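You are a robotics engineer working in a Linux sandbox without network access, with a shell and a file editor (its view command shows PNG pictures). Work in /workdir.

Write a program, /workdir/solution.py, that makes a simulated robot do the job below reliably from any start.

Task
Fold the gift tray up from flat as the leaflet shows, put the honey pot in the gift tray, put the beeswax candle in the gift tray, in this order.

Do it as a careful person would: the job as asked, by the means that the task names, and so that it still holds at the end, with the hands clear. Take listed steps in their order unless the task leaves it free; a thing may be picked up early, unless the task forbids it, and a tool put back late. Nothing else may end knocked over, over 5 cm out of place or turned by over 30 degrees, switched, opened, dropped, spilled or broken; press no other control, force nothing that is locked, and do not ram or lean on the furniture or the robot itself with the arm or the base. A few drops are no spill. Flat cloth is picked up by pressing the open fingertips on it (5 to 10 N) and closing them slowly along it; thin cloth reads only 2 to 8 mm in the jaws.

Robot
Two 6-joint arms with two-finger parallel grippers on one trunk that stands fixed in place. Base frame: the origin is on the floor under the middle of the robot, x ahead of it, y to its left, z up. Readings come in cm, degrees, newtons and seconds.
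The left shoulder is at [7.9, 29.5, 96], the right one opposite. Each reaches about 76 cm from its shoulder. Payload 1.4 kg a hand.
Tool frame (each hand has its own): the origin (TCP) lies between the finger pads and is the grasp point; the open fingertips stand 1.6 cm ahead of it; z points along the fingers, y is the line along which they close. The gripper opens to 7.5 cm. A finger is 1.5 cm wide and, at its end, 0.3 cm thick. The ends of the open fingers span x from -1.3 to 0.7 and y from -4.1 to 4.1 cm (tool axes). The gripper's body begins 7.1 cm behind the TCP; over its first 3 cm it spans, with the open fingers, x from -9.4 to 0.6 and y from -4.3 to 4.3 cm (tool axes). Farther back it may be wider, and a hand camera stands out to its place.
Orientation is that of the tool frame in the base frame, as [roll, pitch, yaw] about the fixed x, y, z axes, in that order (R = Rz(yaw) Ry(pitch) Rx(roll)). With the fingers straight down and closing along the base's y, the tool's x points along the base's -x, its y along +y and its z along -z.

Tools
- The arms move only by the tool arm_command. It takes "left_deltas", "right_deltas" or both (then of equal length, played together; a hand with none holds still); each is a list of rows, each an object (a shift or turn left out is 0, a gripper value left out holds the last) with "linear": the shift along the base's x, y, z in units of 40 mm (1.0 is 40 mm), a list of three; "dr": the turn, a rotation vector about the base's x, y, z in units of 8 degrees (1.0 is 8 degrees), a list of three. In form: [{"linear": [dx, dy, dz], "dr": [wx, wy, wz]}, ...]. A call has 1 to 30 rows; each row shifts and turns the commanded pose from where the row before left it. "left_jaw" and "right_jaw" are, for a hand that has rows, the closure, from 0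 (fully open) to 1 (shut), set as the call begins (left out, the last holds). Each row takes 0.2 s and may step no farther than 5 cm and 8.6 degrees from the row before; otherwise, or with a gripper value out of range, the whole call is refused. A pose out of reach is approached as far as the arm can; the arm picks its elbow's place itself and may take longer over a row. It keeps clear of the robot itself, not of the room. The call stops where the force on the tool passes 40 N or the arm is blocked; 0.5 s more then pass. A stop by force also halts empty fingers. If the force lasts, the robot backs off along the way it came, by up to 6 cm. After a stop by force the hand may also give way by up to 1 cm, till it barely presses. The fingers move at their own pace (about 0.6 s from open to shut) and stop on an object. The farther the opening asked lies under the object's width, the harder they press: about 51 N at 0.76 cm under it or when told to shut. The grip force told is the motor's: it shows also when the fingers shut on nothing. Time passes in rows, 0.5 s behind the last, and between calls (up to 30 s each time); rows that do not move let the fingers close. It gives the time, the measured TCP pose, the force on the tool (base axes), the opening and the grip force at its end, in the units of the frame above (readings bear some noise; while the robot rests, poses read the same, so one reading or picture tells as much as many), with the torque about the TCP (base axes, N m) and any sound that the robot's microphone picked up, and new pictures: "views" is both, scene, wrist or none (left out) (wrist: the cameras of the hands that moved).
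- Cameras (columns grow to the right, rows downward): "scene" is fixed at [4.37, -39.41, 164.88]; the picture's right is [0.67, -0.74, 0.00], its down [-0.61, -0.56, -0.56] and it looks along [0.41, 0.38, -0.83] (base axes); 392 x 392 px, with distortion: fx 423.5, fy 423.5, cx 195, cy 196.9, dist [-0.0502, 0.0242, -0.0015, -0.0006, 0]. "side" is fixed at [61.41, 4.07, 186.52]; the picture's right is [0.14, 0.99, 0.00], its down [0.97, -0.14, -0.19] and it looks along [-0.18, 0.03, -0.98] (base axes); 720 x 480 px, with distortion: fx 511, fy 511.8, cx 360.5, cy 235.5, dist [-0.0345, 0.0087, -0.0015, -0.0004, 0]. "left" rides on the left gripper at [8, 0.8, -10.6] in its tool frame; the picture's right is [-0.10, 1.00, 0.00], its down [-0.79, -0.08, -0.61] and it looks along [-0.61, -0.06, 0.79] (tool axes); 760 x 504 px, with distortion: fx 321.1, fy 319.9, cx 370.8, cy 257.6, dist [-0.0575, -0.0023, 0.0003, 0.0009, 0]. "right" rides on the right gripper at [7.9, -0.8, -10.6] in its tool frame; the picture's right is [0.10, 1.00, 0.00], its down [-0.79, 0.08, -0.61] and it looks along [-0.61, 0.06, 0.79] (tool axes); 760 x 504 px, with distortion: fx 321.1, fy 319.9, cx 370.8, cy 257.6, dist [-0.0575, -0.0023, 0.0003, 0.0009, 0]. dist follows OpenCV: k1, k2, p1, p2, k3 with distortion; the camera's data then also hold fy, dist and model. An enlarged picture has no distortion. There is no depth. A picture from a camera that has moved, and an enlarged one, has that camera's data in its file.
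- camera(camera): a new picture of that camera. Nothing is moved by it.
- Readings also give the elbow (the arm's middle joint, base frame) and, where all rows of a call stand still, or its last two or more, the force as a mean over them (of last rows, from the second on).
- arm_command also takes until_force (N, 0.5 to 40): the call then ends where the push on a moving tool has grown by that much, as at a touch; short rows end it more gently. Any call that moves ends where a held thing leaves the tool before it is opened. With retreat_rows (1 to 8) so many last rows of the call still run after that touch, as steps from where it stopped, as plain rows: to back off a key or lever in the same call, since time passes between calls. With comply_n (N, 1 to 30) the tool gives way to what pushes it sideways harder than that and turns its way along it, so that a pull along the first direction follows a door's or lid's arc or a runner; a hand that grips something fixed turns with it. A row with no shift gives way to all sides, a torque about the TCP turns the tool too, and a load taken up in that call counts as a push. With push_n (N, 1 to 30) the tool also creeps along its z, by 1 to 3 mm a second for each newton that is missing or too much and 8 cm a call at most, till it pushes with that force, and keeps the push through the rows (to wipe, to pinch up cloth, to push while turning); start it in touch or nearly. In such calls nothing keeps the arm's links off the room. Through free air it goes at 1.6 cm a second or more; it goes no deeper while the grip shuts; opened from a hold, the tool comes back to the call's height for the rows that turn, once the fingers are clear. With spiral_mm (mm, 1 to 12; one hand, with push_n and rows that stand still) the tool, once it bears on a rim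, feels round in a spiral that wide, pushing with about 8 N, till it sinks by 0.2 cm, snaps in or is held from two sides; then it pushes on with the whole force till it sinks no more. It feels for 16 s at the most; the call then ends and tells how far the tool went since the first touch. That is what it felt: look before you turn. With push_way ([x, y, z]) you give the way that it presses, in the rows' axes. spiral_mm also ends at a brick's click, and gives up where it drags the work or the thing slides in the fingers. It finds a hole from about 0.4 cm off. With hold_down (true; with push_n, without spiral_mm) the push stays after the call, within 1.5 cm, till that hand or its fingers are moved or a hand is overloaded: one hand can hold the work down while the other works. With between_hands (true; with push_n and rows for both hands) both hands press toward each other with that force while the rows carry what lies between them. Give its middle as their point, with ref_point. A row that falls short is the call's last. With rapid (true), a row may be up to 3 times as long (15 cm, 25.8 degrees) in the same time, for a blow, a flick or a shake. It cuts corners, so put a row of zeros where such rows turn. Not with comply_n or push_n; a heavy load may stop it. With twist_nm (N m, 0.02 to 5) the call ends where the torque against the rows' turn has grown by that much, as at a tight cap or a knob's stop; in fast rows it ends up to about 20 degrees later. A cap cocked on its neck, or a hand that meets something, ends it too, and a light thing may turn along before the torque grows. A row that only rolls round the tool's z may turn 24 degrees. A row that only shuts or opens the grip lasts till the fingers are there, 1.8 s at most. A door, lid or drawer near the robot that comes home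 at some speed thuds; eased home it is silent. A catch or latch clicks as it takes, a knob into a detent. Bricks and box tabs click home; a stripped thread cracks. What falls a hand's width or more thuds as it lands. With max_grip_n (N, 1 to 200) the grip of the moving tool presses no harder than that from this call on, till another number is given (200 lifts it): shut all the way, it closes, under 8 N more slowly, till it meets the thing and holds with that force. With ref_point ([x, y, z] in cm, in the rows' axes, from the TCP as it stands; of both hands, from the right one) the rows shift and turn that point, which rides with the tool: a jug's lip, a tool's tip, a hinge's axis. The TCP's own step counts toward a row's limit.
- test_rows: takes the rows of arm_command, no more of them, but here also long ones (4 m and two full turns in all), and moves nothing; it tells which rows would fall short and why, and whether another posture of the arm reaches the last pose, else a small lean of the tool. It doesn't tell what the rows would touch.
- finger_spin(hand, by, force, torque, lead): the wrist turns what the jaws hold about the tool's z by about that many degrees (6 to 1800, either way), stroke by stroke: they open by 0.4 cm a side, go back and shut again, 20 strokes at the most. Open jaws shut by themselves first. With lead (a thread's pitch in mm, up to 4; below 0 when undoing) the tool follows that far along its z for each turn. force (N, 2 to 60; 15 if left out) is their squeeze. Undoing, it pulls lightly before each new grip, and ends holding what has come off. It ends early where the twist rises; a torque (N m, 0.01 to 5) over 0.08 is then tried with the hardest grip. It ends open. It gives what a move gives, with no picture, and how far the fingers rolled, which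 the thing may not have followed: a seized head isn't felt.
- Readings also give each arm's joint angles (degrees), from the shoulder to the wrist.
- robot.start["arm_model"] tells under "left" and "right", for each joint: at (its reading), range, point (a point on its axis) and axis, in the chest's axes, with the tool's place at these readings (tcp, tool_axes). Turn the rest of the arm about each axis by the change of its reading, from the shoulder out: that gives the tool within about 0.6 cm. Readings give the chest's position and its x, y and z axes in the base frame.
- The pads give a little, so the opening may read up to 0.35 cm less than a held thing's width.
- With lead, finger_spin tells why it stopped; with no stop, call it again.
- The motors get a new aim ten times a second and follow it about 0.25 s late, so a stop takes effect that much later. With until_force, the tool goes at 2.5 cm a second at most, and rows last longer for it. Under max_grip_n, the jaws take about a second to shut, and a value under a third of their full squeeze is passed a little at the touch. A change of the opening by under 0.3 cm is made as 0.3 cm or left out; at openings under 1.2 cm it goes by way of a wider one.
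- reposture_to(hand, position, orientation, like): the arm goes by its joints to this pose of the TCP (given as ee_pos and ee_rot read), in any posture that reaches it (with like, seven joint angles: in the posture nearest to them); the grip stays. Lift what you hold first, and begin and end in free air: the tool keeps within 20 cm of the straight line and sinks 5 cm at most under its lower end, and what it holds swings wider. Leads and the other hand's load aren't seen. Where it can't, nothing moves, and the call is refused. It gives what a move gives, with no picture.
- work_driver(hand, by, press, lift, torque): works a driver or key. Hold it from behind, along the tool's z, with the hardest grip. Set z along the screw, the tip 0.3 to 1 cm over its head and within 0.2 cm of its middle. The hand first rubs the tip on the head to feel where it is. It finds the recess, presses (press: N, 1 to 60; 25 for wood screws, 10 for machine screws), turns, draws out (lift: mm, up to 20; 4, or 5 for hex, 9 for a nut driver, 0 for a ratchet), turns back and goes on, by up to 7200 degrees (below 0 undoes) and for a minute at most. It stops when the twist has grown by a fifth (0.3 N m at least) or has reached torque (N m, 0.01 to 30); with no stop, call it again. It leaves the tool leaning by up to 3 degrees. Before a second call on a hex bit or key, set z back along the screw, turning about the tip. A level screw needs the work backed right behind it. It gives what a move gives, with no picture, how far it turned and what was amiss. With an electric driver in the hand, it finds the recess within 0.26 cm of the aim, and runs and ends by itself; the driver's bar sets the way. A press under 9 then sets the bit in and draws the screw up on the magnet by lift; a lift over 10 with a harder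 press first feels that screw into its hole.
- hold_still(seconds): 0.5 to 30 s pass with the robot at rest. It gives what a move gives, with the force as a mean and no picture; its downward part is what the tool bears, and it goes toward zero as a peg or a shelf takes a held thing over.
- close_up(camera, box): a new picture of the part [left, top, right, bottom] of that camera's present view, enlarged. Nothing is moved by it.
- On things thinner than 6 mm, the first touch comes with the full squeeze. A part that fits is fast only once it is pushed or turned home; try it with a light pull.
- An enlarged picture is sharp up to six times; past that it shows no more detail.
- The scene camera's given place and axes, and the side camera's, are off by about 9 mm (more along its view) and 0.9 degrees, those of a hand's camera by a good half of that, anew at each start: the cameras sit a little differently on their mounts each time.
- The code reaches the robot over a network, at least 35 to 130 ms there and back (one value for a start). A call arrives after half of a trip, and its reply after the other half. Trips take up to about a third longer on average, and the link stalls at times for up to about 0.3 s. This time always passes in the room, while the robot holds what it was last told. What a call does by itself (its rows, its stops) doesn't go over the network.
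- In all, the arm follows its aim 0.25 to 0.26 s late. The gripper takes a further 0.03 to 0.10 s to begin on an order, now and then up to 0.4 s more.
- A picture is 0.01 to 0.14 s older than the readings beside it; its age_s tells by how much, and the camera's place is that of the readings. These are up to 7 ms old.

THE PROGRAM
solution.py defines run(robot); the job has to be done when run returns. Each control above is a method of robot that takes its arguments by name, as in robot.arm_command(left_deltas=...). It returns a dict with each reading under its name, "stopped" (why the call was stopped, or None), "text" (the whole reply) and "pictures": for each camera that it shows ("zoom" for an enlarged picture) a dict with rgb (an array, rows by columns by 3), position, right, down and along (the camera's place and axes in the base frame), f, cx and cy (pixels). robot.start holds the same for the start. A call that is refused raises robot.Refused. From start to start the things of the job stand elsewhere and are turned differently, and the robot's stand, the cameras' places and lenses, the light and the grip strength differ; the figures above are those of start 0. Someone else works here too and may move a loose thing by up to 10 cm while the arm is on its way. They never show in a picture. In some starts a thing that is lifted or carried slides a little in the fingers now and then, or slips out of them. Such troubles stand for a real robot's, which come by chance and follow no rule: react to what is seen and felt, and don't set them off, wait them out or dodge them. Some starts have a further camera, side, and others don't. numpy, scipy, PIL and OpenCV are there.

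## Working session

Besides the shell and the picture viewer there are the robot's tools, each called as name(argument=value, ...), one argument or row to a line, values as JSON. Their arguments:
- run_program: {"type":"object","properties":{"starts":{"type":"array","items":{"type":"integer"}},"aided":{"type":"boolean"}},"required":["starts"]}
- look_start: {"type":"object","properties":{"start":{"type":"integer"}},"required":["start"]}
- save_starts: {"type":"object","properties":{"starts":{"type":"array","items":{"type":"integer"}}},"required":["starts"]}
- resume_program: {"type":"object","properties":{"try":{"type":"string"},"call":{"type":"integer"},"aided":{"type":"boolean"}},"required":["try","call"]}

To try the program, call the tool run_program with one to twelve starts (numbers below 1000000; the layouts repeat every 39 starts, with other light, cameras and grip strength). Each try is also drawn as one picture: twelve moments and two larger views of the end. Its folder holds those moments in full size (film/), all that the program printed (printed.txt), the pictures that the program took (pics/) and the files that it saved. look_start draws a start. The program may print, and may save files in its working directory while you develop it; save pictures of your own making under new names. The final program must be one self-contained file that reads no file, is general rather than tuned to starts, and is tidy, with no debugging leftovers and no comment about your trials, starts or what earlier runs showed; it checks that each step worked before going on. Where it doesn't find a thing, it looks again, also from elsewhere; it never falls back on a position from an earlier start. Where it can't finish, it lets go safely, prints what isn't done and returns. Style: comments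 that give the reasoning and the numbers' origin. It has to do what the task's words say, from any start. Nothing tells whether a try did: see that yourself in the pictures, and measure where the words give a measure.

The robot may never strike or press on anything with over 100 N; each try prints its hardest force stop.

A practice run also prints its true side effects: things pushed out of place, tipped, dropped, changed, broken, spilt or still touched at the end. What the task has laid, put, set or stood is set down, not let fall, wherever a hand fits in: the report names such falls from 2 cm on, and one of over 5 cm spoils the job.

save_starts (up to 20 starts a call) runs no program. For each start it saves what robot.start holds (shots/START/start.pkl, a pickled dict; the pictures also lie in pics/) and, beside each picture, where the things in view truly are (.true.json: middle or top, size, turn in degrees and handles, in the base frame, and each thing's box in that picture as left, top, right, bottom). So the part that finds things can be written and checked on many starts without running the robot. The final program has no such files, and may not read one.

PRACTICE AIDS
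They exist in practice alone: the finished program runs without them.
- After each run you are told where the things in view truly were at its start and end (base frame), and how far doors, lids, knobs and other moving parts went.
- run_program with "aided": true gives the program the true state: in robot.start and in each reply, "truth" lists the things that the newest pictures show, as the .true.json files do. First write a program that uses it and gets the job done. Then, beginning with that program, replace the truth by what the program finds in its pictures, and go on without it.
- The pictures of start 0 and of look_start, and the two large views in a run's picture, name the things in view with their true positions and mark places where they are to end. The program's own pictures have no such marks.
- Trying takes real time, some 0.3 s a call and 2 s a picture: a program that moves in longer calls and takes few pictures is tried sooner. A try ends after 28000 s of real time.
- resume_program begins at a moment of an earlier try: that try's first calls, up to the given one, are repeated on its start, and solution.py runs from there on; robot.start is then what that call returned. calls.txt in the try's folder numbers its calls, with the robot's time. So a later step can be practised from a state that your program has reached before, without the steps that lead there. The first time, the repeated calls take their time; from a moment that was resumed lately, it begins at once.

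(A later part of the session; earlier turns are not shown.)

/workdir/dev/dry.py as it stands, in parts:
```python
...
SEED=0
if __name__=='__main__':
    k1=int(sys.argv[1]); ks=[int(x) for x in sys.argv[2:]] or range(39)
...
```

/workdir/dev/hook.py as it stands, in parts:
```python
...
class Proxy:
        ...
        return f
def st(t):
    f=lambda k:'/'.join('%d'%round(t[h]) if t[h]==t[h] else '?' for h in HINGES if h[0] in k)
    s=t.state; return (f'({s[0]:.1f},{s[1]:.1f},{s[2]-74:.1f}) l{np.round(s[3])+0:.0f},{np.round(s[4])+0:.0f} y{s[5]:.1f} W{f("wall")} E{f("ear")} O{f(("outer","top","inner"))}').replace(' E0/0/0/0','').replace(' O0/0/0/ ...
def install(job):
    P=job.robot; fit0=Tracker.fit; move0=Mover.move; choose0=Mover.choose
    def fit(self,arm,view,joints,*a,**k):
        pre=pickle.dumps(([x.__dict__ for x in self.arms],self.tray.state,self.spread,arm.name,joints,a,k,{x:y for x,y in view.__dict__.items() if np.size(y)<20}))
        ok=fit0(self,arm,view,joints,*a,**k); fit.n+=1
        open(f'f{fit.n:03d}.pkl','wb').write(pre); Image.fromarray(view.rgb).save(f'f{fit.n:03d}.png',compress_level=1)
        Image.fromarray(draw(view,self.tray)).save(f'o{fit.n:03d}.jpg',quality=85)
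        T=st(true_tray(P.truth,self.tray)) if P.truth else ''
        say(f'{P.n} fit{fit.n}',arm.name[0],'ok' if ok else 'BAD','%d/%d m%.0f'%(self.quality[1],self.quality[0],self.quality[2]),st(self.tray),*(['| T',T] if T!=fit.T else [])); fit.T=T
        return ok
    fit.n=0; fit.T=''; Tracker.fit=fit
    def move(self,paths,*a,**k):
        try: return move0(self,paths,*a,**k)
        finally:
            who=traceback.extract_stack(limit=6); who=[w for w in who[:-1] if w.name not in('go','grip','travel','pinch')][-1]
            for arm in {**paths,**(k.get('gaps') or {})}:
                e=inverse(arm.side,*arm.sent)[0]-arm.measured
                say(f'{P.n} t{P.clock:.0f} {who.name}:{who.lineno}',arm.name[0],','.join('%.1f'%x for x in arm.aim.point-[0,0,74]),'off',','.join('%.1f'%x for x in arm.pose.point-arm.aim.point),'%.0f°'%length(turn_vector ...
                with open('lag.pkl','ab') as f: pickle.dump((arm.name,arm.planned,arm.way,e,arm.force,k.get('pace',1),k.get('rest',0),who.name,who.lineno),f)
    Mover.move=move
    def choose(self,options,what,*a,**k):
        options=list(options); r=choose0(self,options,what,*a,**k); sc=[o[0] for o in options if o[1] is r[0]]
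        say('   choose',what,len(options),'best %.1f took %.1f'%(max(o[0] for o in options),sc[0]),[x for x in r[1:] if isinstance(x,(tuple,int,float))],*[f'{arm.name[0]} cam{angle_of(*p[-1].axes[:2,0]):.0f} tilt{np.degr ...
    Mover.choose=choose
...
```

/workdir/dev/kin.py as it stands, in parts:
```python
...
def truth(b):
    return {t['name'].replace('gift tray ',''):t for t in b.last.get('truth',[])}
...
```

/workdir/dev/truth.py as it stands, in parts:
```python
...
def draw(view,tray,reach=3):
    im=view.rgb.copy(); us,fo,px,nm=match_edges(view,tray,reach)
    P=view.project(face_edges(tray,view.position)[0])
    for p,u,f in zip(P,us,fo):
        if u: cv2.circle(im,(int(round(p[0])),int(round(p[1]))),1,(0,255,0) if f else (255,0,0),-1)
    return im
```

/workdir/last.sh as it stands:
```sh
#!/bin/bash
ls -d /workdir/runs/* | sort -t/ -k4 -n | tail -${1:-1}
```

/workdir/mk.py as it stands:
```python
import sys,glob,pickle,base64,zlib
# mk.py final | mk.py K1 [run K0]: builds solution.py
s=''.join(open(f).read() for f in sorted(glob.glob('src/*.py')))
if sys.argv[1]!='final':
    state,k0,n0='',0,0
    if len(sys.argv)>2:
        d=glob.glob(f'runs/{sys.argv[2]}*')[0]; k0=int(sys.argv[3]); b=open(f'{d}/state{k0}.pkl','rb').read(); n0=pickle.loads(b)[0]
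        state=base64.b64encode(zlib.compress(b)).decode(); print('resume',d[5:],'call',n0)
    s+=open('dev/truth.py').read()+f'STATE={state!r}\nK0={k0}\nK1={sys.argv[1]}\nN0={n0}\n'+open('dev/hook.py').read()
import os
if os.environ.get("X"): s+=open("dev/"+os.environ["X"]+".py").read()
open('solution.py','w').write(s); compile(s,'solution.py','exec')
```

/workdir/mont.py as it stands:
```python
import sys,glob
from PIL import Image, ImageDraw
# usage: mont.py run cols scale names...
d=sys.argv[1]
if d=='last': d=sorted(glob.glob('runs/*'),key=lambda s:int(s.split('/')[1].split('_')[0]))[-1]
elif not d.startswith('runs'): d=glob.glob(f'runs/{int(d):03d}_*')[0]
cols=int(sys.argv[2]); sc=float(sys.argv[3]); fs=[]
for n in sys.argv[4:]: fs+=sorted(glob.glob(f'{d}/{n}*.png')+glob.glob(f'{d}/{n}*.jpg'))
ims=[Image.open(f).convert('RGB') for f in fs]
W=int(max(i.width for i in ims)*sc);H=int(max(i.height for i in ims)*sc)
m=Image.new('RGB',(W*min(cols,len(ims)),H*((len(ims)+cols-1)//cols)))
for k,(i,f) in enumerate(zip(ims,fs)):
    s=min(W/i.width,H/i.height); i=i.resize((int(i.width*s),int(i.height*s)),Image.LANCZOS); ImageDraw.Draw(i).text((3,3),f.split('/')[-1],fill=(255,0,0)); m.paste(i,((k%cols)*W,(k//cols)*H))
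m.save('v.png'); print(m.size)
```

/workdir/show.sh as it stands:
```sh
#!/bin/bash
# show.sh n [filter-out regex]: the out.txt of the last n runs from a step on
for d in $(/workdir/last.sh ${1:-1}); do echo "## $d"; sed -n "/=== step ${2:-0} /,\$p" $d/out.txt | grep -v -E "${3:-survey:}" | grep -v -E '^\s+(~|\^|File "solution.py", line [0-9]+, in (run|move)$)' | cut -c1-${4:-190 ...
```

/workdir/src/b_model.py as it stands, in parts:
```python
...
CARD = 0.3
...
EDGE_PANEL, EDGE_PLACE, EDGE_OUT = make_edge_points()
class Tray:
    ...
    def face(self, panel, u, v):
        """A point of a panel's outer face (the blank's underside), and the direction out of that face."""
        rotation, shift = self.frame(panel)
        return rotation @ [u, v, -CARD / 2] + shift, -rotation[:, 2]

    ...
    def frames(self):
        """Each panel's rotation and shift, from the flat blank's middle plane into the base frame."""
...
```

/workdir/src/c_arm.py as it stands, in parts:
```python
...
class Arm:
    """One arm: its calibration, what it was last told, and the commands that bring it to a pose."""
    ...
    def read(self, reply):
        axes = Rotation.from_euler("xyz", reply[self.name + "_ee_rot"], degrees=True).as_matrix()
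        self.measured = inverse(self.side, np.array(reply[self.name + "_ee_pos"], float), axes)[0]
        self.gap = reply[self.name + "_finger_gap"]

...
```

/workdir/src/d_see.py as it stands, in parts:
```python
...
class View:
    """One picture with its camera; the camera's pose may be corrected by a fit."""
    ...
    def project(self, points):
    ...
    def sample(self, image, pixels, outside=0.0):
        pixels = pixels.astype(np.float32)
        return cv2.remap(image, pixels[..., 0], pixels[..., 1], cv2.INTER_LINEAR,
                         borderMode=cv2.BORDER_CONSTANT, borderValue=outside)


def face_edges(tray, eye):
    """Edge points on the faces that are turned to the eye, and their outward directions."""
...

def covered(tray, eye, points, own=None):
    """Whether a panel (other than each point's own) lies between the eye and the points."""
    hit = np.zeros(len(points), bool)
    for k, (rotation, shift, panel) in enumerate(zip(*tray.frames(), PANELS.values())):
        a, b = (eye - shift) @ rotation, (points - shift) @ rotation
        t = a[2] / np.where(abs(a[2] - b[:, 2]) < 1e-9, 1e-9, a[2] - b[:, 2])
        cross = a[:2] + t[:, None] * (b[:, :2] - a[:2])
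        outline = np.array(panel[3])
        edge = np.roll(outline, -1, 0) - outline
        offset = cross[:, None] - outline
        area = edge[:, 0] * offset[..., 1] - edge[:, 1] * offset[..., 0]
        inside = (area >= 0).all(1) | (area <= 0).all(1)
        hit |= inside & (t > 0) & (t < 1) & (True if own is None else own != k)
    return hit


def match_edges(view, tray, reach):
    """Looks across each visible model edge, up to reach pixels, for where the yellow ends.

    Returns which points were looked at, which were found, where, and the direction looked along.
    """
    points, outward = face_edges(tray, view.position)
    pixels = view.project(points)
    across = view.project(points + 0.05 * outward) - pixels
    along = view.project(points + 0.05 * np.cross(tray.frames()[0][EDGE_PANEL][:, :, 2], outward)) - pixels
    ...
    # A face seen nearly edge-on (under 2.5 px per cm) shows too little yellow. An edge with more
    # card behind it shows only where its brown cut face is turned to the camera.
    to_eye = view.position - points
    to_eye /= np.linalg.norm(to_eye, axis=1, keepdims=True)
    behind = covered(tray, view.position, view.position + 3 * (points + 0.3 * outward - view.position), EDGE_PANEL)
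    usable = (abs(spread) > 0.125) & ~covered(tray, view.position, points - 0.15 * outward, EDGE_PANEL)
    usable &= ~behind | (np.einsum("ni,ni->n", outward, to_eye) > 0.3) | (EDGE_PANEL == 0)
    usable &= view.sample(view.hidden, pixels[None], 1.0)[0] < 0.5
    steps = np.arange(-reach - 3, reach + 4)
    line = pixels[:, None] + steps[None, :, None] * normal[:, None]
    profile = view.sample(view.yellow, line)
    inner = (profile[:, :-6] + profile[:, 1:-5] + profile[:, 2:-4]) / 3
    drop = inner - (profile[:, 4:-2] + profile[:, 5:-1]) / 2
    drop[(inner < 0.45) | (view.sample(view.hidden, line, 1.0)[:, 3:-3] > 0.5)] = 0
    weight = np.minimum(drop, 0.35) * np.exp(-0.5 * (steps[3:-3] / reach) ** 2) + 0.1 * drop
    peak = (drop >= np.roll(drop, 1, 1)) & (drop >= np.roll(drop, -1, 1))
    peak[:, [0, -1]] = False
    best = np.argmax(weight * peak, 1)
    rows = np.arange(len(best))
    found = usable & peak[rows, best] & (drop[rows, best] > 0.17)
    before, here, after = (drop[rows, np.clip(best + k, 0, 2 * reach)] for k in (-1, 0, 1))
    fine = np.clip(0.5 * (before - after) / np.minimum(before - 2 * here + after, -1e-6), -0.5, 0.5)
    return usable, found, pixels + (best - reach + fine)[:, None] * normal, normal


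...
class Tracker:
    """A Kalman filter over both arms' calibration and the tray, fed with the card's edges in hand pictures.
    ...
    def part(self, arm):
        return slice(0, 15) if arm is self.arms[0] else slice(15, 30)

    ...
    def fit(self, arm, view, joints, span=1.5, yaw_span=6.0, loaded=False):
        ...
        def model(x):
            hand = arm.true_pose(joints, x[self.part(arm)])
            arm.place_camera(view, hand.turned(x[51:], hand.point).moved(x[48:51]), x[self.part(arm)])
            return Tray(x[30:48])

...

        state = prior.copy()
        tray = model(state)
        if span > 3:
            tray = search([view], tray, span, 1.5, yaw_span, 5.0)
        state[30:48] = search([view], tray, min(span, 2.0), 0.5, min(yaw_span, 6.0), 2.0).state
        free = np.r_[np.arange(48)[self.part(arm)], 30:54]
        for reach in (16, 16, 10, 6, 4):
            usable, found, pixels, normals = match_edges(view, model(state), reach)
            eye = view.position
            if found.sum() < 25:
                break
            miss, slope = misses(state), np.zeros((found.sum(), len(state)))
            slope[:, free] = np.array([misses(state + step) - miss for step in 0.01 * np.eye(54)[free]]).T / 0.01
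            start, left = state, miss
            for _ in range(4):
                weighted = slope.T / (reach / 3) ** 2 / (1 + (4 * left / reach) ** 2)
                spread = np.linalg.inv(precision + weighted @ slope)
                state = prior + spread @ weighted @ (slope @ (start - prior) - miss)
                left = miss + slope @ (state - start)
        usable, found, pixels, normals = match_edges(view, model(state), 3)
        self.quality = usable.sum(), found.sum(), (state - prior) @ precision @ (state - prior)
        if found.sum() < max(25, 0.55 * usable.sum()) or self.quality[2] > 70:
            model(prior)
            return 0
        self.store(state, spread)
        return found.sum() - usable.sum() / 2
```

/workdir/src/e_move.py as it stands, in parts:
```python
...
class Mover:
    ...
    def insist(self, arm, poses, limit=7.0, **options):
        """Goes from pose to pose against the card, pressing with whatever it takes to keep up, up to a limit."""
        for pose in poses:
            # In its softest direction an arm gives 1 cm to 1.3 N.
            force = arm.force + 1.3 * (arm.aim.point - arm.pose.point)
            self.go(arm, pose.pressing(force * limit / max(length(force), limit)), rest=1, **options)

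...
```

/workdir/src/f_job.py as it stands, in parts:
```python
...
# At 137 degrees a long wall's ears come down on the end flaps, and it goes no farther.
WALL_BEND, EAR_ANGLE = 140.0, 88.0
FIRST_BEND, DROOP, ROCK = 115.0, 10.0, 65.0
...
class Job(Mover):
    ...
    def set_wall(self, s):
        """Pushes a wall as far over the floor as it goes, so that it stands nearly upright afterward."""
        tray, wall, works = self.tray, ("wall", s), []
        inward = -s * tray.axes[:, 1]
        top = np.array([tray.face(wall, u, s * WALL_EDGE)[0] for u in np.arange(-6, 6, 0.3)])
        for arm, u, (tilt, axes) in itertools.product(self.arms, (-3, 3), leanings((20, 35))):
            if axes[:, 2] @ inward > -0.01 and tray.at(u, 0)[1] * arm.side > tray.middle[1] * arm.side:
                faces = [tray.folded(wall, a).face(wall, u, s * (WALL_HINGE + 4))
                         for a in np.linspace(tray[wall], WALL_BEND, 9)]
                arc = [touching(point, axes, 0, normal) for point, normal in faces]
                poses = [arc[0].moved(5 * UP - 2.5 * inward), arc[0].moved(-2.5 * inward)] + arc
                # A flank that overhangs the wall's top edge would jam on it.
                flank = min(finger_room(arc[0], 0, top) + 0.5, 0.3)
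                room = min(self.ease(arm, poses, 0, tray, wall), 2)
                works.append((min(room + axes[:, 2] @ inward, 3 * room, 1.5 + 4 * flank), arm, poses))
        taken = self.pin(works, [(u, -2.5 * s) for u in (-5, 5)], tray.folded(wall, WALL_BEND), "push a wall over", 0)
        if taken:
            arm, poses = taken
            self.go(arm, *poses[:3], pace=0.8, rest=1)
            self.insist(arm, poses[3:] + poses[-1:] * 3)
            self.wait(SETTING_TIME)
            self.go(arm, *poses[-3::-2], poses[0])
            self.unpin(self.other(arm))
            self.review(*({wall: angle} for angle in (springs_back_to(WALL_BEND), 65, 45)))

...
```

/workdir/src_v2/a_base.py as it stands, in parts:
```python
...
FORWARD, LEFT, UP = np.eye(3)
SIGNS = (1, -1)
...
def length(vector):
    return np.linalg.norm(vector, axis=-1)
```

```bash
cd /workdir && python3 mont.py 33 2 1 o013 o014 o019 o020 o022 o023
```

```text
(1520, 1512)
```

View /workdir/v.png

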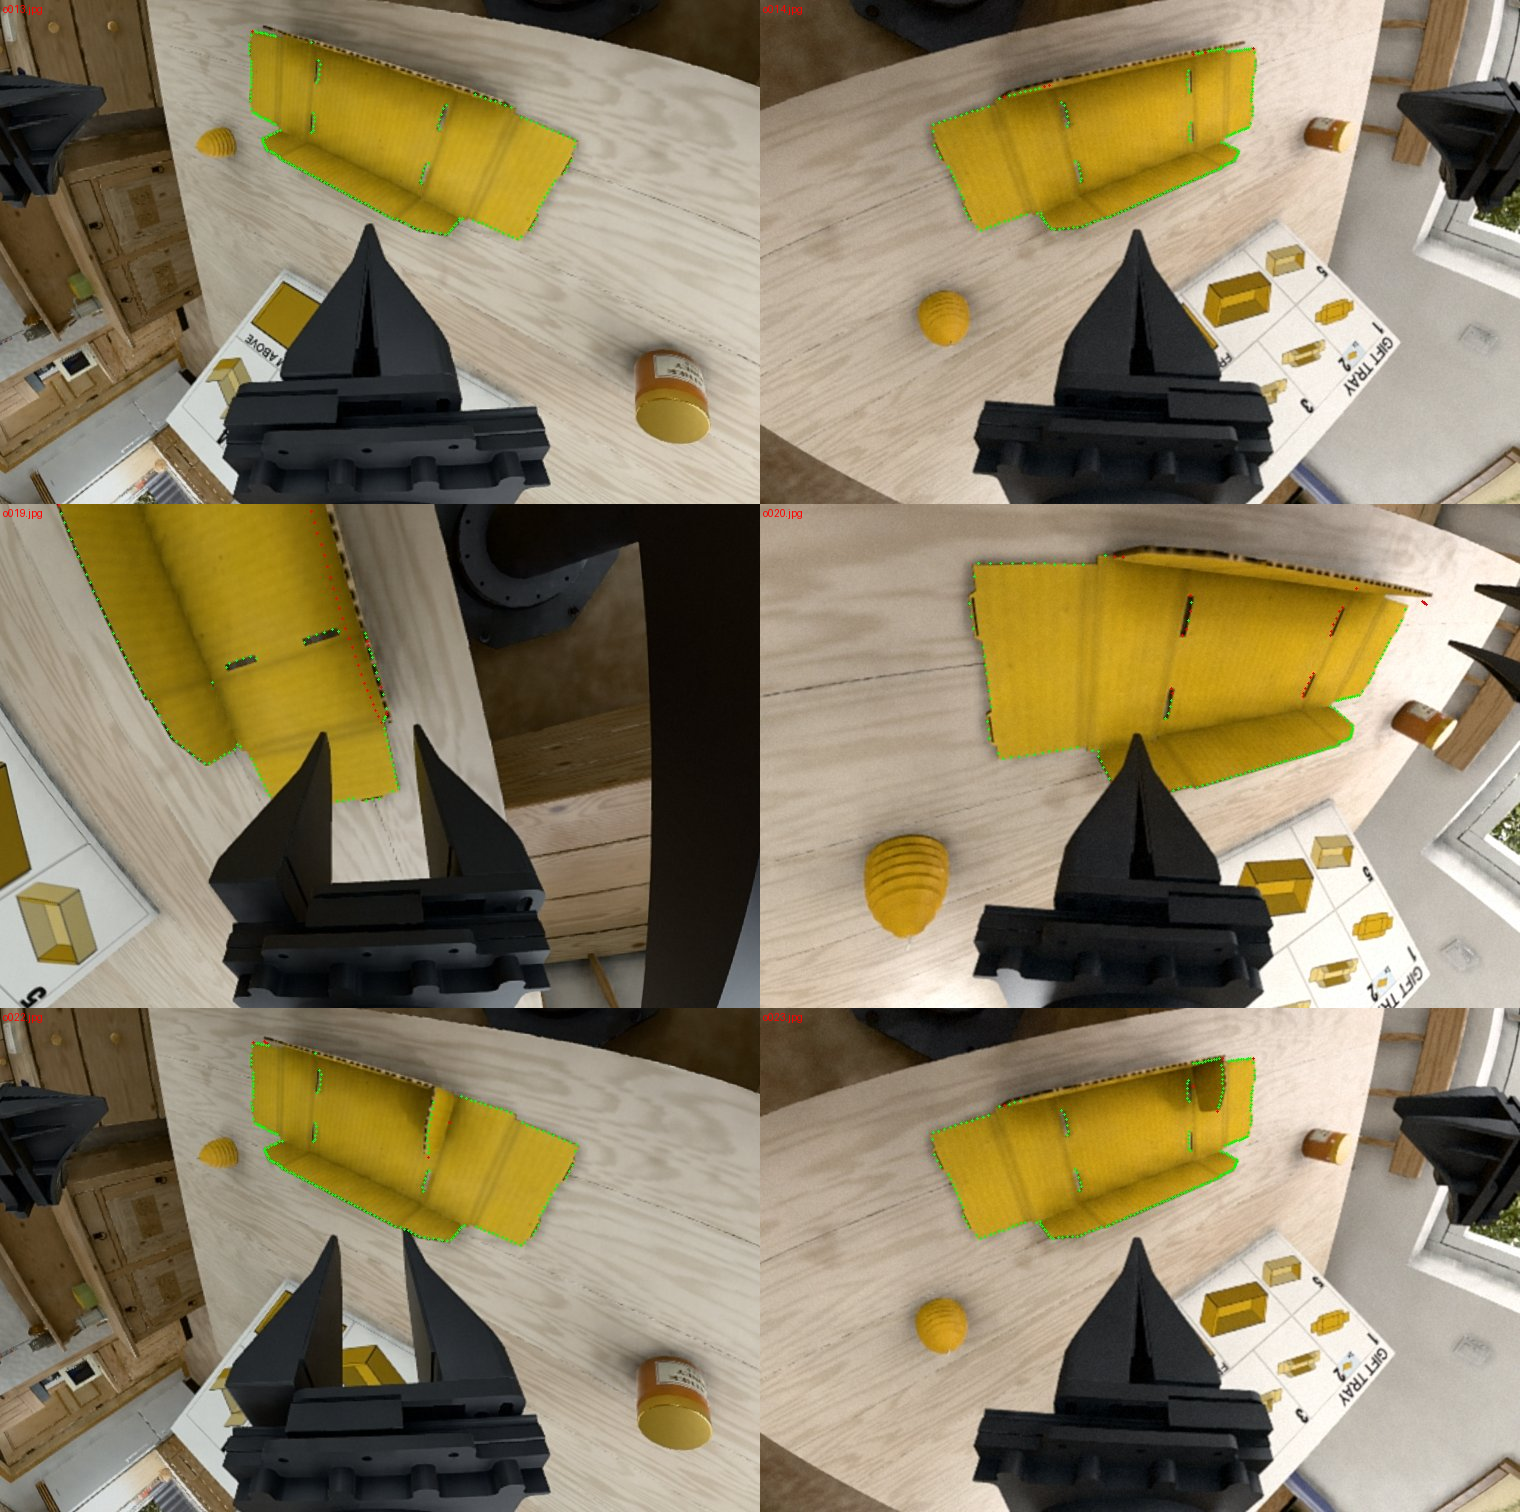

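```bash
cd /workdir && cat dev/tfit.py dev/imp.py; grep -n "face_edges" src/*.py dev/hook.py dev/truth.py dev/dry.py
```

```text
import pickle,sys,glob,copy,time,json
from PIL import Image
for n in sorted(glob.glob('/workdir/src/*.py')): exec(compile(open(n).read(),n,'exec'))
exec(open('/workdir/dev/truth.py').read())
def loadpic(d,L,n,c):
    pic=dict(L[n]['cams'][c]); pic['rgb']=np.array(Image.open(f'/workdir/runs/{d}/p{n:03d}_{c}.png').convert('RGB')); return pic
KP=np.radians([80,80,80,10,10,10.])
DB=np.array([0.25,1.35,1.0,0.9,0.8,0.7])
def fk(h,q):
    s=1 if h=='left' else -1
    A=rv([0,0,-s*q[0]]); phi=q[1]+q[2]+q[3]-180
    p=np.array([2,0,96.])+rv([0,q[1],0])@[0,0,26.4]+rv([0,q[1]+q[2]-90,0])@[24.5,0,6]+rv([0,phi,0])@[0,0,-7.4]
    R=A@rv([0,phi,0])@rv([s*(q[4]-90),0,0])@rv([0,0,s*q[5]])@DOWN
    return np.array([6,30*s,0])+A@p+R@[4.4,0,16.63],R
def jac(h,q,tip):
    p,R=fk(h,q); p=p+R@tip; J=np.zeros((3,6))
    for i in range(6):
        d=np.array(q,float); d[i]+=0.01; p2,R2=fk(h,d); J[:,i]=(p2+R2@tip-p)/100/np.radians(0.01)
    return J
class Imp:
    def __init__(s,b,h):
        s.b=b; s.h=h; s.tip=TIP.copy(); s.sync()
    def sync(s):
        p,R=s.b.pose(s.h); s.q=ik(s.h,p,R)[0]; s.F=np.zeros(3); s.sg=np.zeros(6)
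    def des(s):
        p,R=fk(s.h,s.q); return p+R@s.tip,R
    def at(s):
        p,R=s.b.pose(s.h); return p+R@s.tip
    def qm(s): return ik(s.h,*s.b.pose(s.h))[0]
    def qc(s): return ik(s.h,*s.b.cmd[s.h])[0]
    def plan(s,ways,step=1.5,rstep=5.0):
        p,R=s.des(); F=s.F; out=[]
        for w in ways:
            q=np.array(w[0],float); Q=R if len(w)<2 or w[1] is None else w[1]; G=np.zeros(3) if len(w)<3 else np.array(w[2],float)
            a=rlog(Q@R.T); n=max(1,int(np.ceil(max(np.linalg.norm(q-p)/step,np.linalg.norm(a)/rstep,np.linalg.norm(G-F)/4))))
            for k in range(1,n+1):
                t=k/n; Rk=rv(a*t)@R; qd,m=ik(s.h,p+(q-p)*t-Rk@s.tip,Rk)
                if m<3: raise RuntimeError(f'margin {s.h} {p+(q-p)*t} {m} {qd}')
                d=qd-s.q; s.sg=np.where(abs(d)>0.01,np.sign(d),s.sg); s.q=qd
                qc=qd+DB*s.sg+jac(s.h,qd,s.tip).T@(F+(G-F)*t)/KP
                out.append(fk(s.h,qc))
            p,R,F=q,Q,G
        s.F=F
        return s.b.rows(s.h,out,4.9,8.4)
    def go(s,p,R=None,F=(0,0,0),**kw): return s.path([(p,R,F)],**kw)
    def path(s,ways,step=1.5,rstep=5.0,jaw=None,wait=0,**kw):
        rows=s.plan(ways,step,rstep)+[{}]*wait; h=s.h
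        if jaw is not None: kw[h+'_jaw']=jaw
        for i in range(0,len(rows),30):
            k=dict(kw)
            if i+30<len(rows): k.pop('views',None)
            r=s.b.call('arm_command',**{h+'_deltas':rows[i:i+30]},**k)
            if r['stopped']: print('STOP',r['stopped']); break
        return r
    def jgo(s,dq,n=1,wait=0,**kw):
        q0=s.qc(); out=[fk(s.h,q0+np.array(dq,float)*k/n) for k in range(1,n+1)]
        return s.b.call('arm_command',**{s.h+'_deltas':s.b.rows(s.h,out,4.9,8.4)+[{}]*wait},**kw)
    def rep(s,T,tag=''):
        b=s.b; x=b.last['stopped'] or ''
        x+=' '.join(f'{k[:22]}={v}' for k,v in b.last.items() if 'reach' in k or 'sound' in k or 'heard' in k)
        print(b.n,tag,s.h[0],T.L(s.des()[0]),'at',T.L(s.at()),'e',np.round(s.qc()-s.qm(),1),x,angs(b),file=OUT,flush=True)
OUT=open('out.txt','w')
np.set_printoptions(precision=2,suppress=True,linewidth=200)
def resume(b,d,n):
    L=pickle.load(open(f'/workdir/runs/{d}/log.pkl','rb')); b.cmd={h:(p.copy(),R.copy()) for h,(p,R) in L[n]['cmd'].items()}
src/d_see.py:48:def face_edges(tray, eye):
src/d_see.py:79:    points, outward = face_edges(tray, view.position)
src/d_see.py:115:        points, outward = (a[EDGE_PANEL > 0][::3] for a in face_edges(tray, view.position))
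src/d_see.py:300:            points = face_edges(model(x), eye)[0][found]
dev/truth.py:22:    P=view.project(face_edges(tray,view.position)[0])
```

```bash
cd /workdir && python3 - <<'E'
p='src/d_see.py'; s=open(p).read()
a=s.index("def face_edges(tray, eye):"); b=s.index("def covered(")
s=s[:a]+'''def edge_points(tray, sides=0):
    """Points along the cut edges (sides of 1 or -1 put them on a face), their way out of the card, its normal."""
    rotations, shifts = (part[EDGE_PANEL] for part in tray.frames())
    points = np.einsum("nij,nj->ni", rotations, EDGE_PLACE + np.multiply.outer(sides, UP) * CARD / 2) + shifts
    return points, np.einsum("nij,nj->ni", rotations, EDGE_OUT), rotations[:, :, 2]


'''+s[b:]
a=s.index("def match_edges("); b=s.index("    steps = np.arange(-reach - 3, reach + 4)")
s=s[:a]+'''def backed(tray, eye, points, own=None):
    """Whether the eye sees card in the direction of the points, however far behind them."""
    return covered(tray, eye, eye + 3 * (points - eye), own)


def match_edges(view, tray, reach):
    """Looks across each visible model edge, up to reach pixels, for where the yellow ends.

    Returns which points were looked at, which were found, where, the direction looked along, and on which face.
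    """
    eye = view.position
    middles, outward, facing = edge_points(tray)
    to_eye = (eye - middles) / length(eye - middles)[:, None]
    cut_shows = (outward * to_eye).sum(1) > 0.3
    sides = np.sign((facing * to_eye).sum(1))
    pixels = view.project(middles)
    along = view.project(middles + 0.05 * np.cross(facing, outward)) - pixels
    normal = along[:, ::-1] * [1, -1] / (length(along)[:, None] + 1e-9)
    wide, thick = ((normal * (view.project(middles + 0.05 * way) - pixels)).sum(1) / 0.05 for way in (outward, facing))
    # A face seen nearly edge-on (under 2.5 px per cm) shows too little yellow, but its brown cut
    # face ends the yellow of the card behind it. So does that of any edge with card behind.
    thin = abs(wide) < 2.5
    near, far = (backed(tray, eye, middles + 0.6 * way * sides[:, None] * facing, EDGE_PANEL) for way in SIGNS)
    sides = np.where(thin & ~near, -sides, sides)
    normal *= np.where(thin, -sides * np.sign(thick), np.sign(wide))[:, None]
    points = edge_points(tray, sides)[0]
    pixels = view.project(points)
    usable = np.where(thin, cut_shows & (near | far) & (abs(thick) > 5),
                      cut_shows | (EDGE_PANEL == 0) | ~backed(tray, eye, points + 0.3 * outward, EDGE_PANEL))
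    usable &= ~covered(tray, eye, points - 0.15 * outward, EDGE_PANEL)
    usable &= view.sample(view.hidden, pixels[None], 1.0)[0] < 0.5
'''+s[b:]
s=s.replace("(best - reach + fine)[:, None] * normal, normal\n","(best - reach + fine)[:, None] * normal, normal, sides\n")
s=s.replace("""        points, outward = (a[EDGE_PANEL > 0][::3] for a in face_edges(tray, view.position))
        outside = points + max(0.6, step / 2) * outward
        outside = outside[~covered(tray, view.position, view.position + 3 * (outside - view.position))]
""","""        points, outward, _ = (part[EDGE_PANEL > 0][::3] for part in edge_points(tray))
        outside = points + max(0.6, step / 2) * outward
        outside = outside[~backed(tray, view.position, outside)]
""")
s=s.replace("points = face_edges(model(x), eye)[0][found]","points = edge_points(model(x), sides)[0][found]")
s=s.replace("""            usable, found, pixels, normals = match_edges(view, model(state), reach)
            eye = view.position
""","""            usable, found, pixels, normals, sides = match_edges(view, model(state), reach)
""")
s=s.replace("usable, found, pixels, normals = match_edges(view, model(state), 3)","usable, found, *_ = match_edges(view, model(state), 3)")
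open(p,'w').write(s)
p='dev/truth.py'; s=open(p).read()
s=s.replace("us,fo,px,nm=match_edges","us,fo,px,nm,sd=match_edges").replace("face_edges(tray,view.position)[0]","edge_points(tray,sd)[0]")
open(p,'w').write(s)
E
cat > dev/refit.py <<'E'
# refit.py run n...: repeats saved fits offline with the present code; overlays go to r/NNN.jpg and v.png
import pickle,sys,glob,copy,time,json,os
from PIL import Image
for n in sorted(glob.glob('/workdir/src/*.py')): exec(compile(open(n).read(),n,'exec'))
exec(open('/workdir/dev/truth.py').read())
h=open('/workdir/dev/hook.py').read(); exec(h[h.index('def st(t)'):h.index('def install')])
def load(d,n):
    arms_d,state,spread,name,joints,a,k,vd=pickle.load(open(f'{d}/f{n:03d}.pkl','rb'))
    arms=[Arm.__new__(Arm) for _ in range(2)]
    for x,y in zip(arms,arms_d): x.__dict__.update(y)
    T=Tracker(arms); T.tray.state[:]=state; T.spread=spread
    pic=dict(rgb=np.array(Image.open(f'{d}/f{n:03d}.png').convert('RGB')),position=vd['position'],right=vd['axes'][0],down=vd['axes'][1],along=vd['axes'][2],f=vd['focal'][0],fy=vd['focal'][1],cx=vd['centre'][0],cy=vd['centre'][1],dist=vd['dist'])
    return T,arms[name=='right'],View(pic),joints,a,k
if __name__=='__main__':
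    d=glob.glob(f'/workdir/runs/{int(sys.argv[1]):03d}_*')[0]; ims=[]
    for n in map(int,sys.argv[2:]):
        T,arm,view,joints,a,k=load(d,n); pre=st(T.tray); t=time.time(); ok=T.fit(arm,view,joints,*a,**k)
        print(n,pre[pre.find(' W'):],'->','ok' if ok else 'BAD','%d/%d m%.0f'%(T.quality[1],T.quality[0],T.quality[2]),st(T.tray),'%.2fs'%(time.time()-t)); ims.append(draw(view,T.tray))
    ims=ims[:6]; ims+=[ims[0]*0]*(len(ims)%2); Image.fromarray(np.vstack([np.hstack(ims[i:i+2]) for i in range(0,len(ims),2)])).save('/workdir/v.png')
E
python3 dev/refit.py 33 13 14 19 20 22 23 4 5 6 7 8 15 17 24 26 28 30
```

```text
13  W83/77 E-1/-2/-1/-2 O0/1/0/0/0/0 -> ok 250/254 m1 (35.2,0.1,-0.0) y87.9 W79/77 E-2/-2/0/-1 O0/1/0/0/0/1 0.09s
14  W83/77 E-1/-2/0/-1 O-1/1/0/0/0/1 -> ok 230/240 m2 (35.3,0.1,-0.0) y87.8 W79/77 E-1/-3/-1/-1 O0/1/0/0/0/0 0.09s
19  W83/77 E-1/-2/-1/-1 O0/1/0/0/0/1 -> ok 111/118 m4 (35.2,0.1,-0.0) y87.7 W79/77 E-1/-2/-1/-1 O0/1/0/0/0/1 0.09s
20  W90/77 E-1/-2/-1/-1 O0/1/0/0/0/1 -> ok 189/234 m14 (35.2,0.1,-0.0) y87.7 W79/77 E3/-3/-1/-2 O0/1/0/0/0/0 0.09s
22  W90/77 E88/-2/-1/-2 O0/1/0/0/0/0 -> ok 242/248 m17 (35.2,0.2,-0.0) y88.3 W80/77 E84/-2/0/-2 O0/0/-1/1/0/0 0.09s
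23  W89/77 E85/-2/0/-1 O0/0/-1/1/0/0 -> ok 242/246 m17 (35.2,0.2,-0.0) y88.1 W80/77 E84/-3/-1/-2 O0/1/0/1/0/0 0.09s
4  W83/77 E0/0/-1/-2 O-1/1/0/0/0/0 -> ok 228/234 m4 (35.2,0.1,-0.0) y88.2 W72/77 E-2/-1/-1/-1 O-1/1/0/0/0/1 0.09s
5  W83/77 E0/0/-1/-1 O-1/1/0/0/0/1 -> ok 239/247 m4 (35.2,0.1,-0.0) y88.0 W72/77 E0/-3/-1/-2 O0/1/0/0/0/1 0.09s
6  W65/77 E0/0/-1/-2 O-1/1/0/0/0/0 -> ok 228/234 m3 (35.2,0.1,-0.0) y88.2 W72/77 E-2/-1/-1/-1 O-1/1/0/0/0/1 0.09s
7  W72/77 E-2/-1/-1/-1 O-1/1/0/0/0/1 -> ok 233/241 m2 (35.2,0.1,-0.0) y88.0 W72/77 E-2/-3/-1/-2 O0/1/0/0/0/1 0.09s
8  W45/77 E0/0/-1/-2 O-1/1/0/0/0/0 -> ok 181/253 m3 (35.2,0.1,-0.0) y88.2 W52/77 E1/2/-1/-2 O-1/1/0/0/0/1 0.09s
15  W65/77 E-1/-2/-1/-2 O0/1/0/0/0/0 -> ok 251/255 m4 (35.2,0.1,-0.0) y87.9 W79/77 E-2/-2/-1/-1 O0/1/0/0/0/1 0.09s
17  W45/77 E-1/-2/-1/-2 O0/1/0/0/0/0 -> ok 178/255 m1 (35.2,0.1,-0.0) y87.8 W45/77 E-1/-2/0/-1 O-1/0/0/0/0/1 0.09s
24  W90/77 E65/-2/-1/-2 O0/1/0/0/0/0 -> ok 242/248 m22 (35.2,0.2,-0.0) y88.3 W80/77 E83/-2/0/-2 O0/0/-1/1/0/0 0.09s
26  W90/77 E45/-2/-1/-2 O0/1/0/0/0/0 -> ok 230/252 m17 (35.2,0.2,-0.0) y88.3 W80/77 E45/-2/0/-2 O0/0/-1/1/0/0 0.09s
28  W90/77 E22/-2/-1/-2 O0/1/0/0/0/0 -> ok 230/252 m17 (35.2,0.2,-0.0) y88.3 W80/77 E22/-2/0/-2 O0/0/-1/0/0/0 0.09s
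30  W90/77 E0/-2/-1/-2 O0/1/0/0/0/0 -> ok 240/251 m17 (35.2,0.2,-0.0) y88.4 W80/77 E-1/-2/0/-1 O0/0/-1/1/0/0 0.09s
```

```bash
cd /workdir && python3 - <<'E'
p='src/f_job.py'; s=open(p).read()
s=s.replace("WALL_BEND, EAR_ANGLE = 140.0, 88.0","WALL_BEND, EAR_ANGLE = 137.0, 88.0")
s=s.replace("np.linspace(tray[wall], WALL_BEND, 9)]","np.linspace(tray[wall], WALL_BEND + 10, 9)]")
s=s.replace("self.insist(arm, poses[3:] + poses[-1:] * 3)","self.insist(arm, poses[3:] + poses[-1:] * 2, 5.5)")
open(p,'w').write(s)
E
python3 mk.py 18 033_start3 13
```

```text
resume 033_start3 call 253
```

resume_program(
  try="033_start3",
  call=253,
  aided=true,
)

```text
start 3: the program ran to its end; ended at 494 s after 72 calls; force stops 0; side effects: none; picture: runs/034_start3/film.png
truly, at the start (base frame, cm): gift tray middle [39.7, -2.0, 74.1], turned 68.0 degrees; honey pot middle [46.1, 36.5, 77.2], turned -99.0 degrees; gift tray inside top [39.3, -1.9, 74.3], turned 68.0 degrees; beeswax candle middle [44.3, -27.4, 76.7], turned -88.0 degrees; gift tray right back ear middle [36.1, 11.2, 74.1], turned to -0.0 degrees (shut 90.0, open 0.0); gift tray back wall middle [32.0, 1.0, 74.1], turned to -0.0 degrees (shut 90.0, open 0.0); gift tray right outer wall middle [43.9, 8.7, 74.1], turned to 0.0 degrees (shut 90.0, open 0.0); gift tray right wall top middle [45.0, 11.4, 74.1], turned to -0.0 degrees (shut 90.0, open 0.0); gift tray right inner wall middle [46.1, 14.2, 74.1], turned to -0.0 degrees (shut 90.0, open 0.0); gift tray right front ear middle [51.3, 5.1, 74.1], turned to -0.0 degrees (shut 90.0, open 0.0); gift tray left back ear middle [28.0, -9.2, 74.1], turned to 0.0 degrees (shut 90.0, open 0.0); gift tray front wall middle [47.4, -5.1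, 74.1], turned to -0.0 degrees (shut 90.0, open 0.0); gift tray left outer wall middle [35.4, -12.7, 74.1], turned to 0.0 degrees (shut 90.0, open 0.0); gift tray left wall top middle [34.3, -15.5, 74.1], turned to -0.0 degrees (shut 90.0, open 0.0); gift tray left front ear middle [43.2, -15.2, 74.1], turned to -0.0 degrees (shut 90.0, open 0.0); gift tray left inner wall middle [33.2, -18.2, 74.1], turned to -0.0 degrees (shut 90.0, open 0.0)
truly, at the end (base frame, cm): gift tray middle [33.7, -0.4, 74.1], turned 87.0 degrees; honey pot middle [46.1, 36.5, 77.2], turned -99.0 degrees; gift tray inside top [33.3, -0.4, 74.3], turned 87.0 degrees; beeswax candle middle [44.3, -27.4, 76.7], turned -88.0 degrees; gift tray right inner wall middle [34.7, 15.6, 78.8], turned to 1.3 degrees (shut 90.0, open 0.0); gift tray right wall top middle [34.5, 13.2, 77.1], turned to 1.3 degrees (shut 90.0, open 0.0); gift tray left back ear middle [29.4, -8.9, 77.1], turned to 85.0 degrees (shut 90.0, open 0.0); gift tray right back ear middle [30.5, 8.5, 77.1], turned to 85.1 degrees (shut 90.0, open 0.0); gift tray left front ear middle [37.0, -9.3, 77.2], turned to 85.7 degrees (shut 90.0, open 0.0); gift tray right front ear middle [38.1, 8.1, 77.2], turned to 84.6 degrees (shut 90.0, open 0.0); gift tray right outer wall middle [34.4, 10.7, 75.5], turned to 31.5 degrees (shut 90.0, open 0.0); gift tray left wall top middle [32.9, -14.9, 74.2], turned to 0.5 degrees (shut 90.0, open 0.0); gift tray left inner wall middle [32.7, -17.8, 74.2], turned to -0.0 degrees (shut 90.0, open 0.0); gift tray left outer wall middle [33.0, -11.9, 74.2], turned to 0.0 degrees (shut 90.0, open 0.0); gift tray back wall middle [27.5, -0.1, 76.8], turned to 77.9 degrees (shut 90.0, open 0.0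); gift tray front wall middle [40.0, -0.8, 76.7], turned to 76.5 degrees (shut 90.0, open 0.0)
truly, parts that move: gift tray right back ear turns from 90 (shut) to 0 (open) degrees: -0 at the start, -2 to 147.9 on the way, 85.1 at the end; gift tray back wall turns from 90 (shut) to 0 (open) degrees: -0 at the start, -0 to 135.4 on the way, 77.9 at the end; gift tray right outer wall turns from 90 (shut) to 0 (open) degrees: 0 at the start, 0 to 62.7 on the way, 31.5 at the end; gift tray right wall top turns from 90 (shut) to 0 (open) degrees: -0 at the start, -0 to 1.8 on the way, 1.3 at the end; gift tray right inner wall turns from 90 (shut) to 0 (open) degrees: -0 at the start, -0 to 1.4 on the way, 1.3 at the end; gift tray right front ear turns from 90 (shut) to 0 (open) degrees: -0 at the start, -0.9 to 147.4 on the way, 84.6 at the end; gift tray left back ear turns from 90 (shut) to 0 (open) degrees: 0 at the start, -2 to 146.5 on the way, 85 at the end; gift tray front wall turns from 90 (shut) to 0 (open) degrees: -0 at the start, -0 to 79.3 on the way, 76.5 at the end
FAILED in step 17 no posture was found to rock the tray
```

```bash
cd /workdir && ./show.sh 1 13 'withdraw|review:|let_go|test|press:|pin:' 170
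```

```text
## /workdir/runs/034_start3
=== step 13 call 253 t356
>>> fold_ear [1, -1]
   choose fold an ear 768 best 2.0 took 2.0 [] l cam-126 tilt14 way110 r cam139 tilt28 way90
257 fit1 l ok 132/158 m22 (35.1,0.2,0.0) y88.1 W80/77 E84/-2/0/-1 O0/1/0/0/0/0 | T (33.9,-0.3,0.1) y87.0 W80/79 E86/-1/-1/-1
257 fit2 r ok 159/168 m2 (35.1,0.2,0.0) y88.2 W80/77 E84/0/0/-1 O0/1/0/0/0/1
260 fit3 l ok 128/155 m7 (34.9,0.3,0.0) y87.7 W80/77 E85/0/0/-1 O0/1/0/0/0/1 | T (33.9,-0.3,0.0) y87.0 W80/79 E86/-1/-1/-1
261 t370 take:1206 l 40.8,12.2,2.7 off -0.2,0.2,0.3 0° gap 4.0
262 t371 take:1207 l 40.8,12.2,2.7 off 0.0,0.1,0.2 0° gap 0.22
263 t377 swing:1110 l 39.4,5.4,3.2 off -0.2,0.0,0.1 1° gap 0.22
265 t384 swing:1110 l 37.8,8.8,3.6 off 0.1,0.0,0.1 1° gap 0.22
271 fit4 l ok 232/249 m3 (35.2,0.3,-0.0) y88.3 W79/75 E84/1/85/-1 O0/0/0/0/0/1 | T (33.9,-0.3,0.1) y87.0 W80/77 E86/-1/85/-1
271 fit5 r ok 238/242 m1 (35.2,0.2,-0.0) y88.1 W79/75 E84/1/84/-1 O0/1/0/0/0/1
271 fit6 l ok 234/255 m3 (35.2,0.3,-0.0) y88.3 W79/75 E84/1/59/-1 O0/0/0/0/0/1
271 fit7 r ok 225/235 m2 (35.2,0.3,-0.0) y88.1 W79/75 E84/1/59/-1 O0/0/0/0/0/1
271 fit8 l ok 235/259 m4 (35.2,0.3,-0.0) y88.3 W79/75 E84/0/55/-1 O0/0/0/0/1/1
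271 fit9 r ok 221/233 m2 (35.2,0.2,-0.0) y88.1 W79/75 E84/1/55/-1 O0/1/0/0/0/1
271 fit10 l ok 222/250 m5 (35.2,0.3,-0.0) y88.3 W79/75 E84/1/35/-1 O0/0/-1/0/1/1
271 fit11 r ok 220/232 m2 (35.2,0.2,-0.0) y88.1 W79/75 E84/1/35/-1 O0/0/0/0/0/1
271 fit12 l ok 214/245 m2 (35.2,0.3,-0.0) y88.3 W79/75 E84/1/0/-1 O0/0/-1/0/1/1
271 fit13 r ok 225/252 m2 (35.2,0.2,-0.0) y88.1 W79/75 E84/1/-5/-1 O0/1/0/0/0/1
<<< (35.2,0.2,-0.0) y88.1 W79/75 E84/1/84/-1 O0/1/0/0/0/1 | T (33.9,-0.3,0.1) y87.0 W80/77 E86/-1/85/-1
=== step 14 call 271 t392
>>> fold_ear [-1, 1]
   choose fold an ear 756 best 2.9 took 2.9 [] r cam-126 tilt13 way-81 l cam176 tilt28 way-135
275 fit14 l ok 236/250 m15 (35.1,0.2,-0.0) y88.2 W79/75 E84/0/84/-1 O0/0/-1/0/0/1
275 fit15 r ok 123/126 m2 (35.0,0.2,0.0) y88.2 W79/75 E84/0/84/-1 O0/0/-1/0/0/1
278 fit16 r ok 123/127 m1 (35.0,0.3,0.0) y88.4 W79/75 E84/0/84/-1 O0/0/0/0/0/1 | T (33.9,-0.3,0.0) y87.0 W80/77 E86/-1/85/-1
279 t406 take:1206 r 29.4,-11.7,2.8 off -0.6,-0.3,-0.3 1° gap 4.0
280 t408 take:1207 r 29.4,-11.7,2.8 off -0.1,-0.1,-0.2 1° gap 0.2
281 t413 swing:1110 r 30.8,-4.9,2.8 off -0.0,-0.1,0.3 1° gap 0.2
283 t421 swing:1110 r 32.4,-8.3,3.1 off 0.0,-0.1,0.2 1° gap 0.2
289 fit17 l ok 226/252 m1 (35.2,0.3,-0.0) y88.1 W79/75 E84/87/84/-1 O0/0/-1/0/0/1 | T (33.8,-0.3,0.1) y87.0 W79/77 E86/85/85/-1
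289 fit18 r ok 235/241 m2 (35.1,0.2,-0.0) y87.8 W79/75 E84/85/84/-1 O0/1/0/0/0/1
289 fit19 l ok 225/251 m1 (35.2,0.3,-0.0) y88.1 W79/75 E84/69/84/-1 O0/0/-1/0/0/1
289 fit20 r ok 234/241 m7 (35.1,0.2,-0.0) y87.8 W78/75 E84/84/84/-1 O0/1/0/0/0/1
289 fit21 l ok 224/249 m1 (35.2,0.3,-0.0) y88.1 W78/75 E84/43/84/-1 O0/0/-1/0/0/1
289 fit22 r ok 228/246 m2 (35.1,0.2,-0.0) y87.8 W78/75 E84/43/84/-1 O0/1/0/0/0/1
289 fit23 l ok 224/239 m2 (35.2,0.3,-0.0) y88.1 W79/75 E84/14/84/-1 O0/0/-1/0/0/1
289 fit24 r ok 231/246 m3 (35.1,0.2,-0.0) y87.8 W78/75 E84/11/84/-1 O0/1/0/0/0/1
289 fit25 l ok 223/238 m3 (35.2,0.3,-0.0) y88.1 W79/75 E84/11/84/-1 O0/0/-1/0/1/1
289 fit26 r ok 231/244 m4 (35.1,0.2,-0.0) y87.8 W79/75 E84/8/84/-1 O0/1/0/0/1/1
<<< (35.1,0.2,-0.0) y87.8 W79/75 E84/85/84/-1 O0/1/0/0/0/1 | T (33.8,-0.3,0.1) y87.0 W79/77 E86/85/85/-1
=== step 15 call 289 t428
>>> fold_ear [-1, -1]
   choose fold an ear 564 best 2.0 took 2.0 [] r cam122 tilt14 way-120 l cam-139 tilt28 way-90
293 fit27 l ok 147/158 m4 (35.1,0.2,-0.0) y87.8 W79/75 E84/85/85/-1 O0/0/0/0/0/1
293 fit28 r ok 160/176 m5 (35.1,0.2,-0.0) y87.9 W79/75 E84/85/85/-2 O0/1/0/0/0/1
296 fit29 r ok 155/176 m1 (34.9,0.2,-0.0) y88.3 W78/75 E84/85/85/-2 O0/1/0/0/0/1
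297 t442 take:1206 r 40.2,-12.1,2.7 off -0.4,0.0,0.1 0° gap 4.0
298 t444 take:1207 r 40.2,-12.1,2.7 off -0.1,0.1,-0.0 0° gap 0.22
299 t449 swing:1110 r 39.2,-5.4,3.0 off -0.2,-0.1,0.1 1° gap 0.22
301 t457 swing:1110 r 37.5,-8.5,3.5 off 0.1,-0.0,-0.0 1° gap 0.22
307 fit30 l ok 218/250 m2 (35.1,0.3,-0.0) y88.0 W78/74 E83/85/84/83 O-1/1/0/0/1/1 | T (33.8,-0.3,0.1) y87.0 W79/76 E86/85/85/86
307 fit31 r ok 232/246 m2 (35.1,0.2,-0.0) y87.9 W79/74 E84/85/84/83 O0/1/0/0/0/1
307 fit32 l ok 218/245 m5 (35.1,0.2,-0.0) y88.0 W78/74 E84/85/84/78 O0/1/0/0/1/1
307 fit33 r ok 231/246 m3 (35.1,0.2,-0.0) y87.9 W78/74 E84/85/84/83 O0/1/0/0/0/1
307 fit34 l ok 206/240 m2 (35.1,0.2,-0.0) y88.0 W78/74 E83/85/84/45 O0/1/0/0/1/1
307 fit35 r ok 223/245 m2 (35.1,0.2,-0.0) y87.9 W78/74 E84/85/84/48 O0/1/0/0/0/1
307 fit36 l ok 206/246 m2 (35.1,0.3,-0.0) y88.0 W78/74 E84/85/84/23 O0/1/0/0/1/1
307 fit37 r ok 217/244 m3 (35.1,0.2,-0.0) y87.9 W78/74 E84/85/84/33 O0/1/0/0/0/1
307 fit38 l ok 210/259 m2 (35.1,0.2,-0.0) y88.0 W78/74 E83/85/84/-5 O0/1/0/0/1/1
307 fit39 r ok 215/249 m2 (35.1,0.2,-0.0) y87.9 W78/74 E84/85/84/-5 O0/1/0/0/0/1
<<< (35.1,0.2,-0.0) y87.9 W79/74 E84/85/84/83 O0/1/0/0/0/1 | T (33.8,-0.3,0.1) y87.0 W79/76 E86/85/85/86
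=== step 16 call 307 t464
>>> raise_end [1]
   choose rock the tray 96 best 2.0 took 2.0 [('wall', 1)] l cam93 tilt46 way-77
310 t471 raise_end:1361 l 28.2,2.0,6.5 off -0.3,0.1,0.1 1° gap 2.99
312 fit40 l ok 136/178 m13 (35.0,0.3,0.0) y87.7 W79/74 E84/85/85/83 O-1/1/0/0/0/1
312 fit41 r ok 100/102 m1 (35.0,0.2,0.0) y87.8 W79/74 E84/85/85/83 O-1/1/0/0/0/1
313 t473 take:1206 l 29.0,3.5,2.4 off -0.2,0.1,0.3 0° gap 2.99
314 t475 take:1207 l 29.0,3.5,2.4 off -0.1,-0.0,0.2 0° gap 0.2
315 t478 raise_end:1367 l 29.3,9.0,6.3 off 0.0,0.6,0.1 2° gap 0.2
317 t485 raise_end:1369 l 29.0,3.5,2.4 off -0.0,-0.4,0.3 1° gap 0.2
322 fit42 l ok 216/247 m1 (35.1,0.2,-0.0) y87.9 W77/74 E84/85/84/83 O32/1/1/0/1/1 | T (33.7,-0.4,0.0) y87.0 W78/76 E85/85/85/86 O32/1/1/0/0/0
322 fit43 r ok 208/224 m2 (35.0,0.2,0.0) y87.6 W77/75 E84/85/85/83 O31/2/1/0/0/1
322 fit44 l ok 216/247 m2 (35.1,0.2,-0.0) y87.9 W77/74 E84/85/84/83 O31/2/1/0/1/1
322 fit45 r ok 207/224 m2 (35.0,0.2,0.0) y87.6 W77/75 E84/85/85/83 O31/2/1/0/0/1
322 fit46 l ok 216/247 m9 (35.1,0.2,-0.0) y87.8 W77/74 E84/85/84/83 O31/2/1/0/1/1
322 fit47 r ok 207/224 m2 (35.0,0.2,0.0) y87.6 W77/75 E84/85/85/83 O31/2/1/0/0/1
<<< (35.0,0.2,0.0) y87.6 W77/75 E84/85/85/83 O31/2/1/0/0/1 | T (33.7,-0.4,0.0) y87.0 W78/76 E85/85/85/86 O32/1/1/0/0/0
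=== step 17 call 322 t493
>>> raise_end [-1]
Traceback (most recent call last):
  File "solution.py", line 1360, in raise_end
    paths, arm, wall, hold = self.choose(options, "rock the tray")
  File "solution.py", line 1498, in choose
    options=list(options); r=choose0(self,options,what,*a,**k); sc=[o[0] for o in options if o[1] is r[0]]
  File "solution.py", line 928, in choose
    raise Failed(f"no posture was found to {what}")
<run_path>.Failed: no posture was found to rock the tray
```

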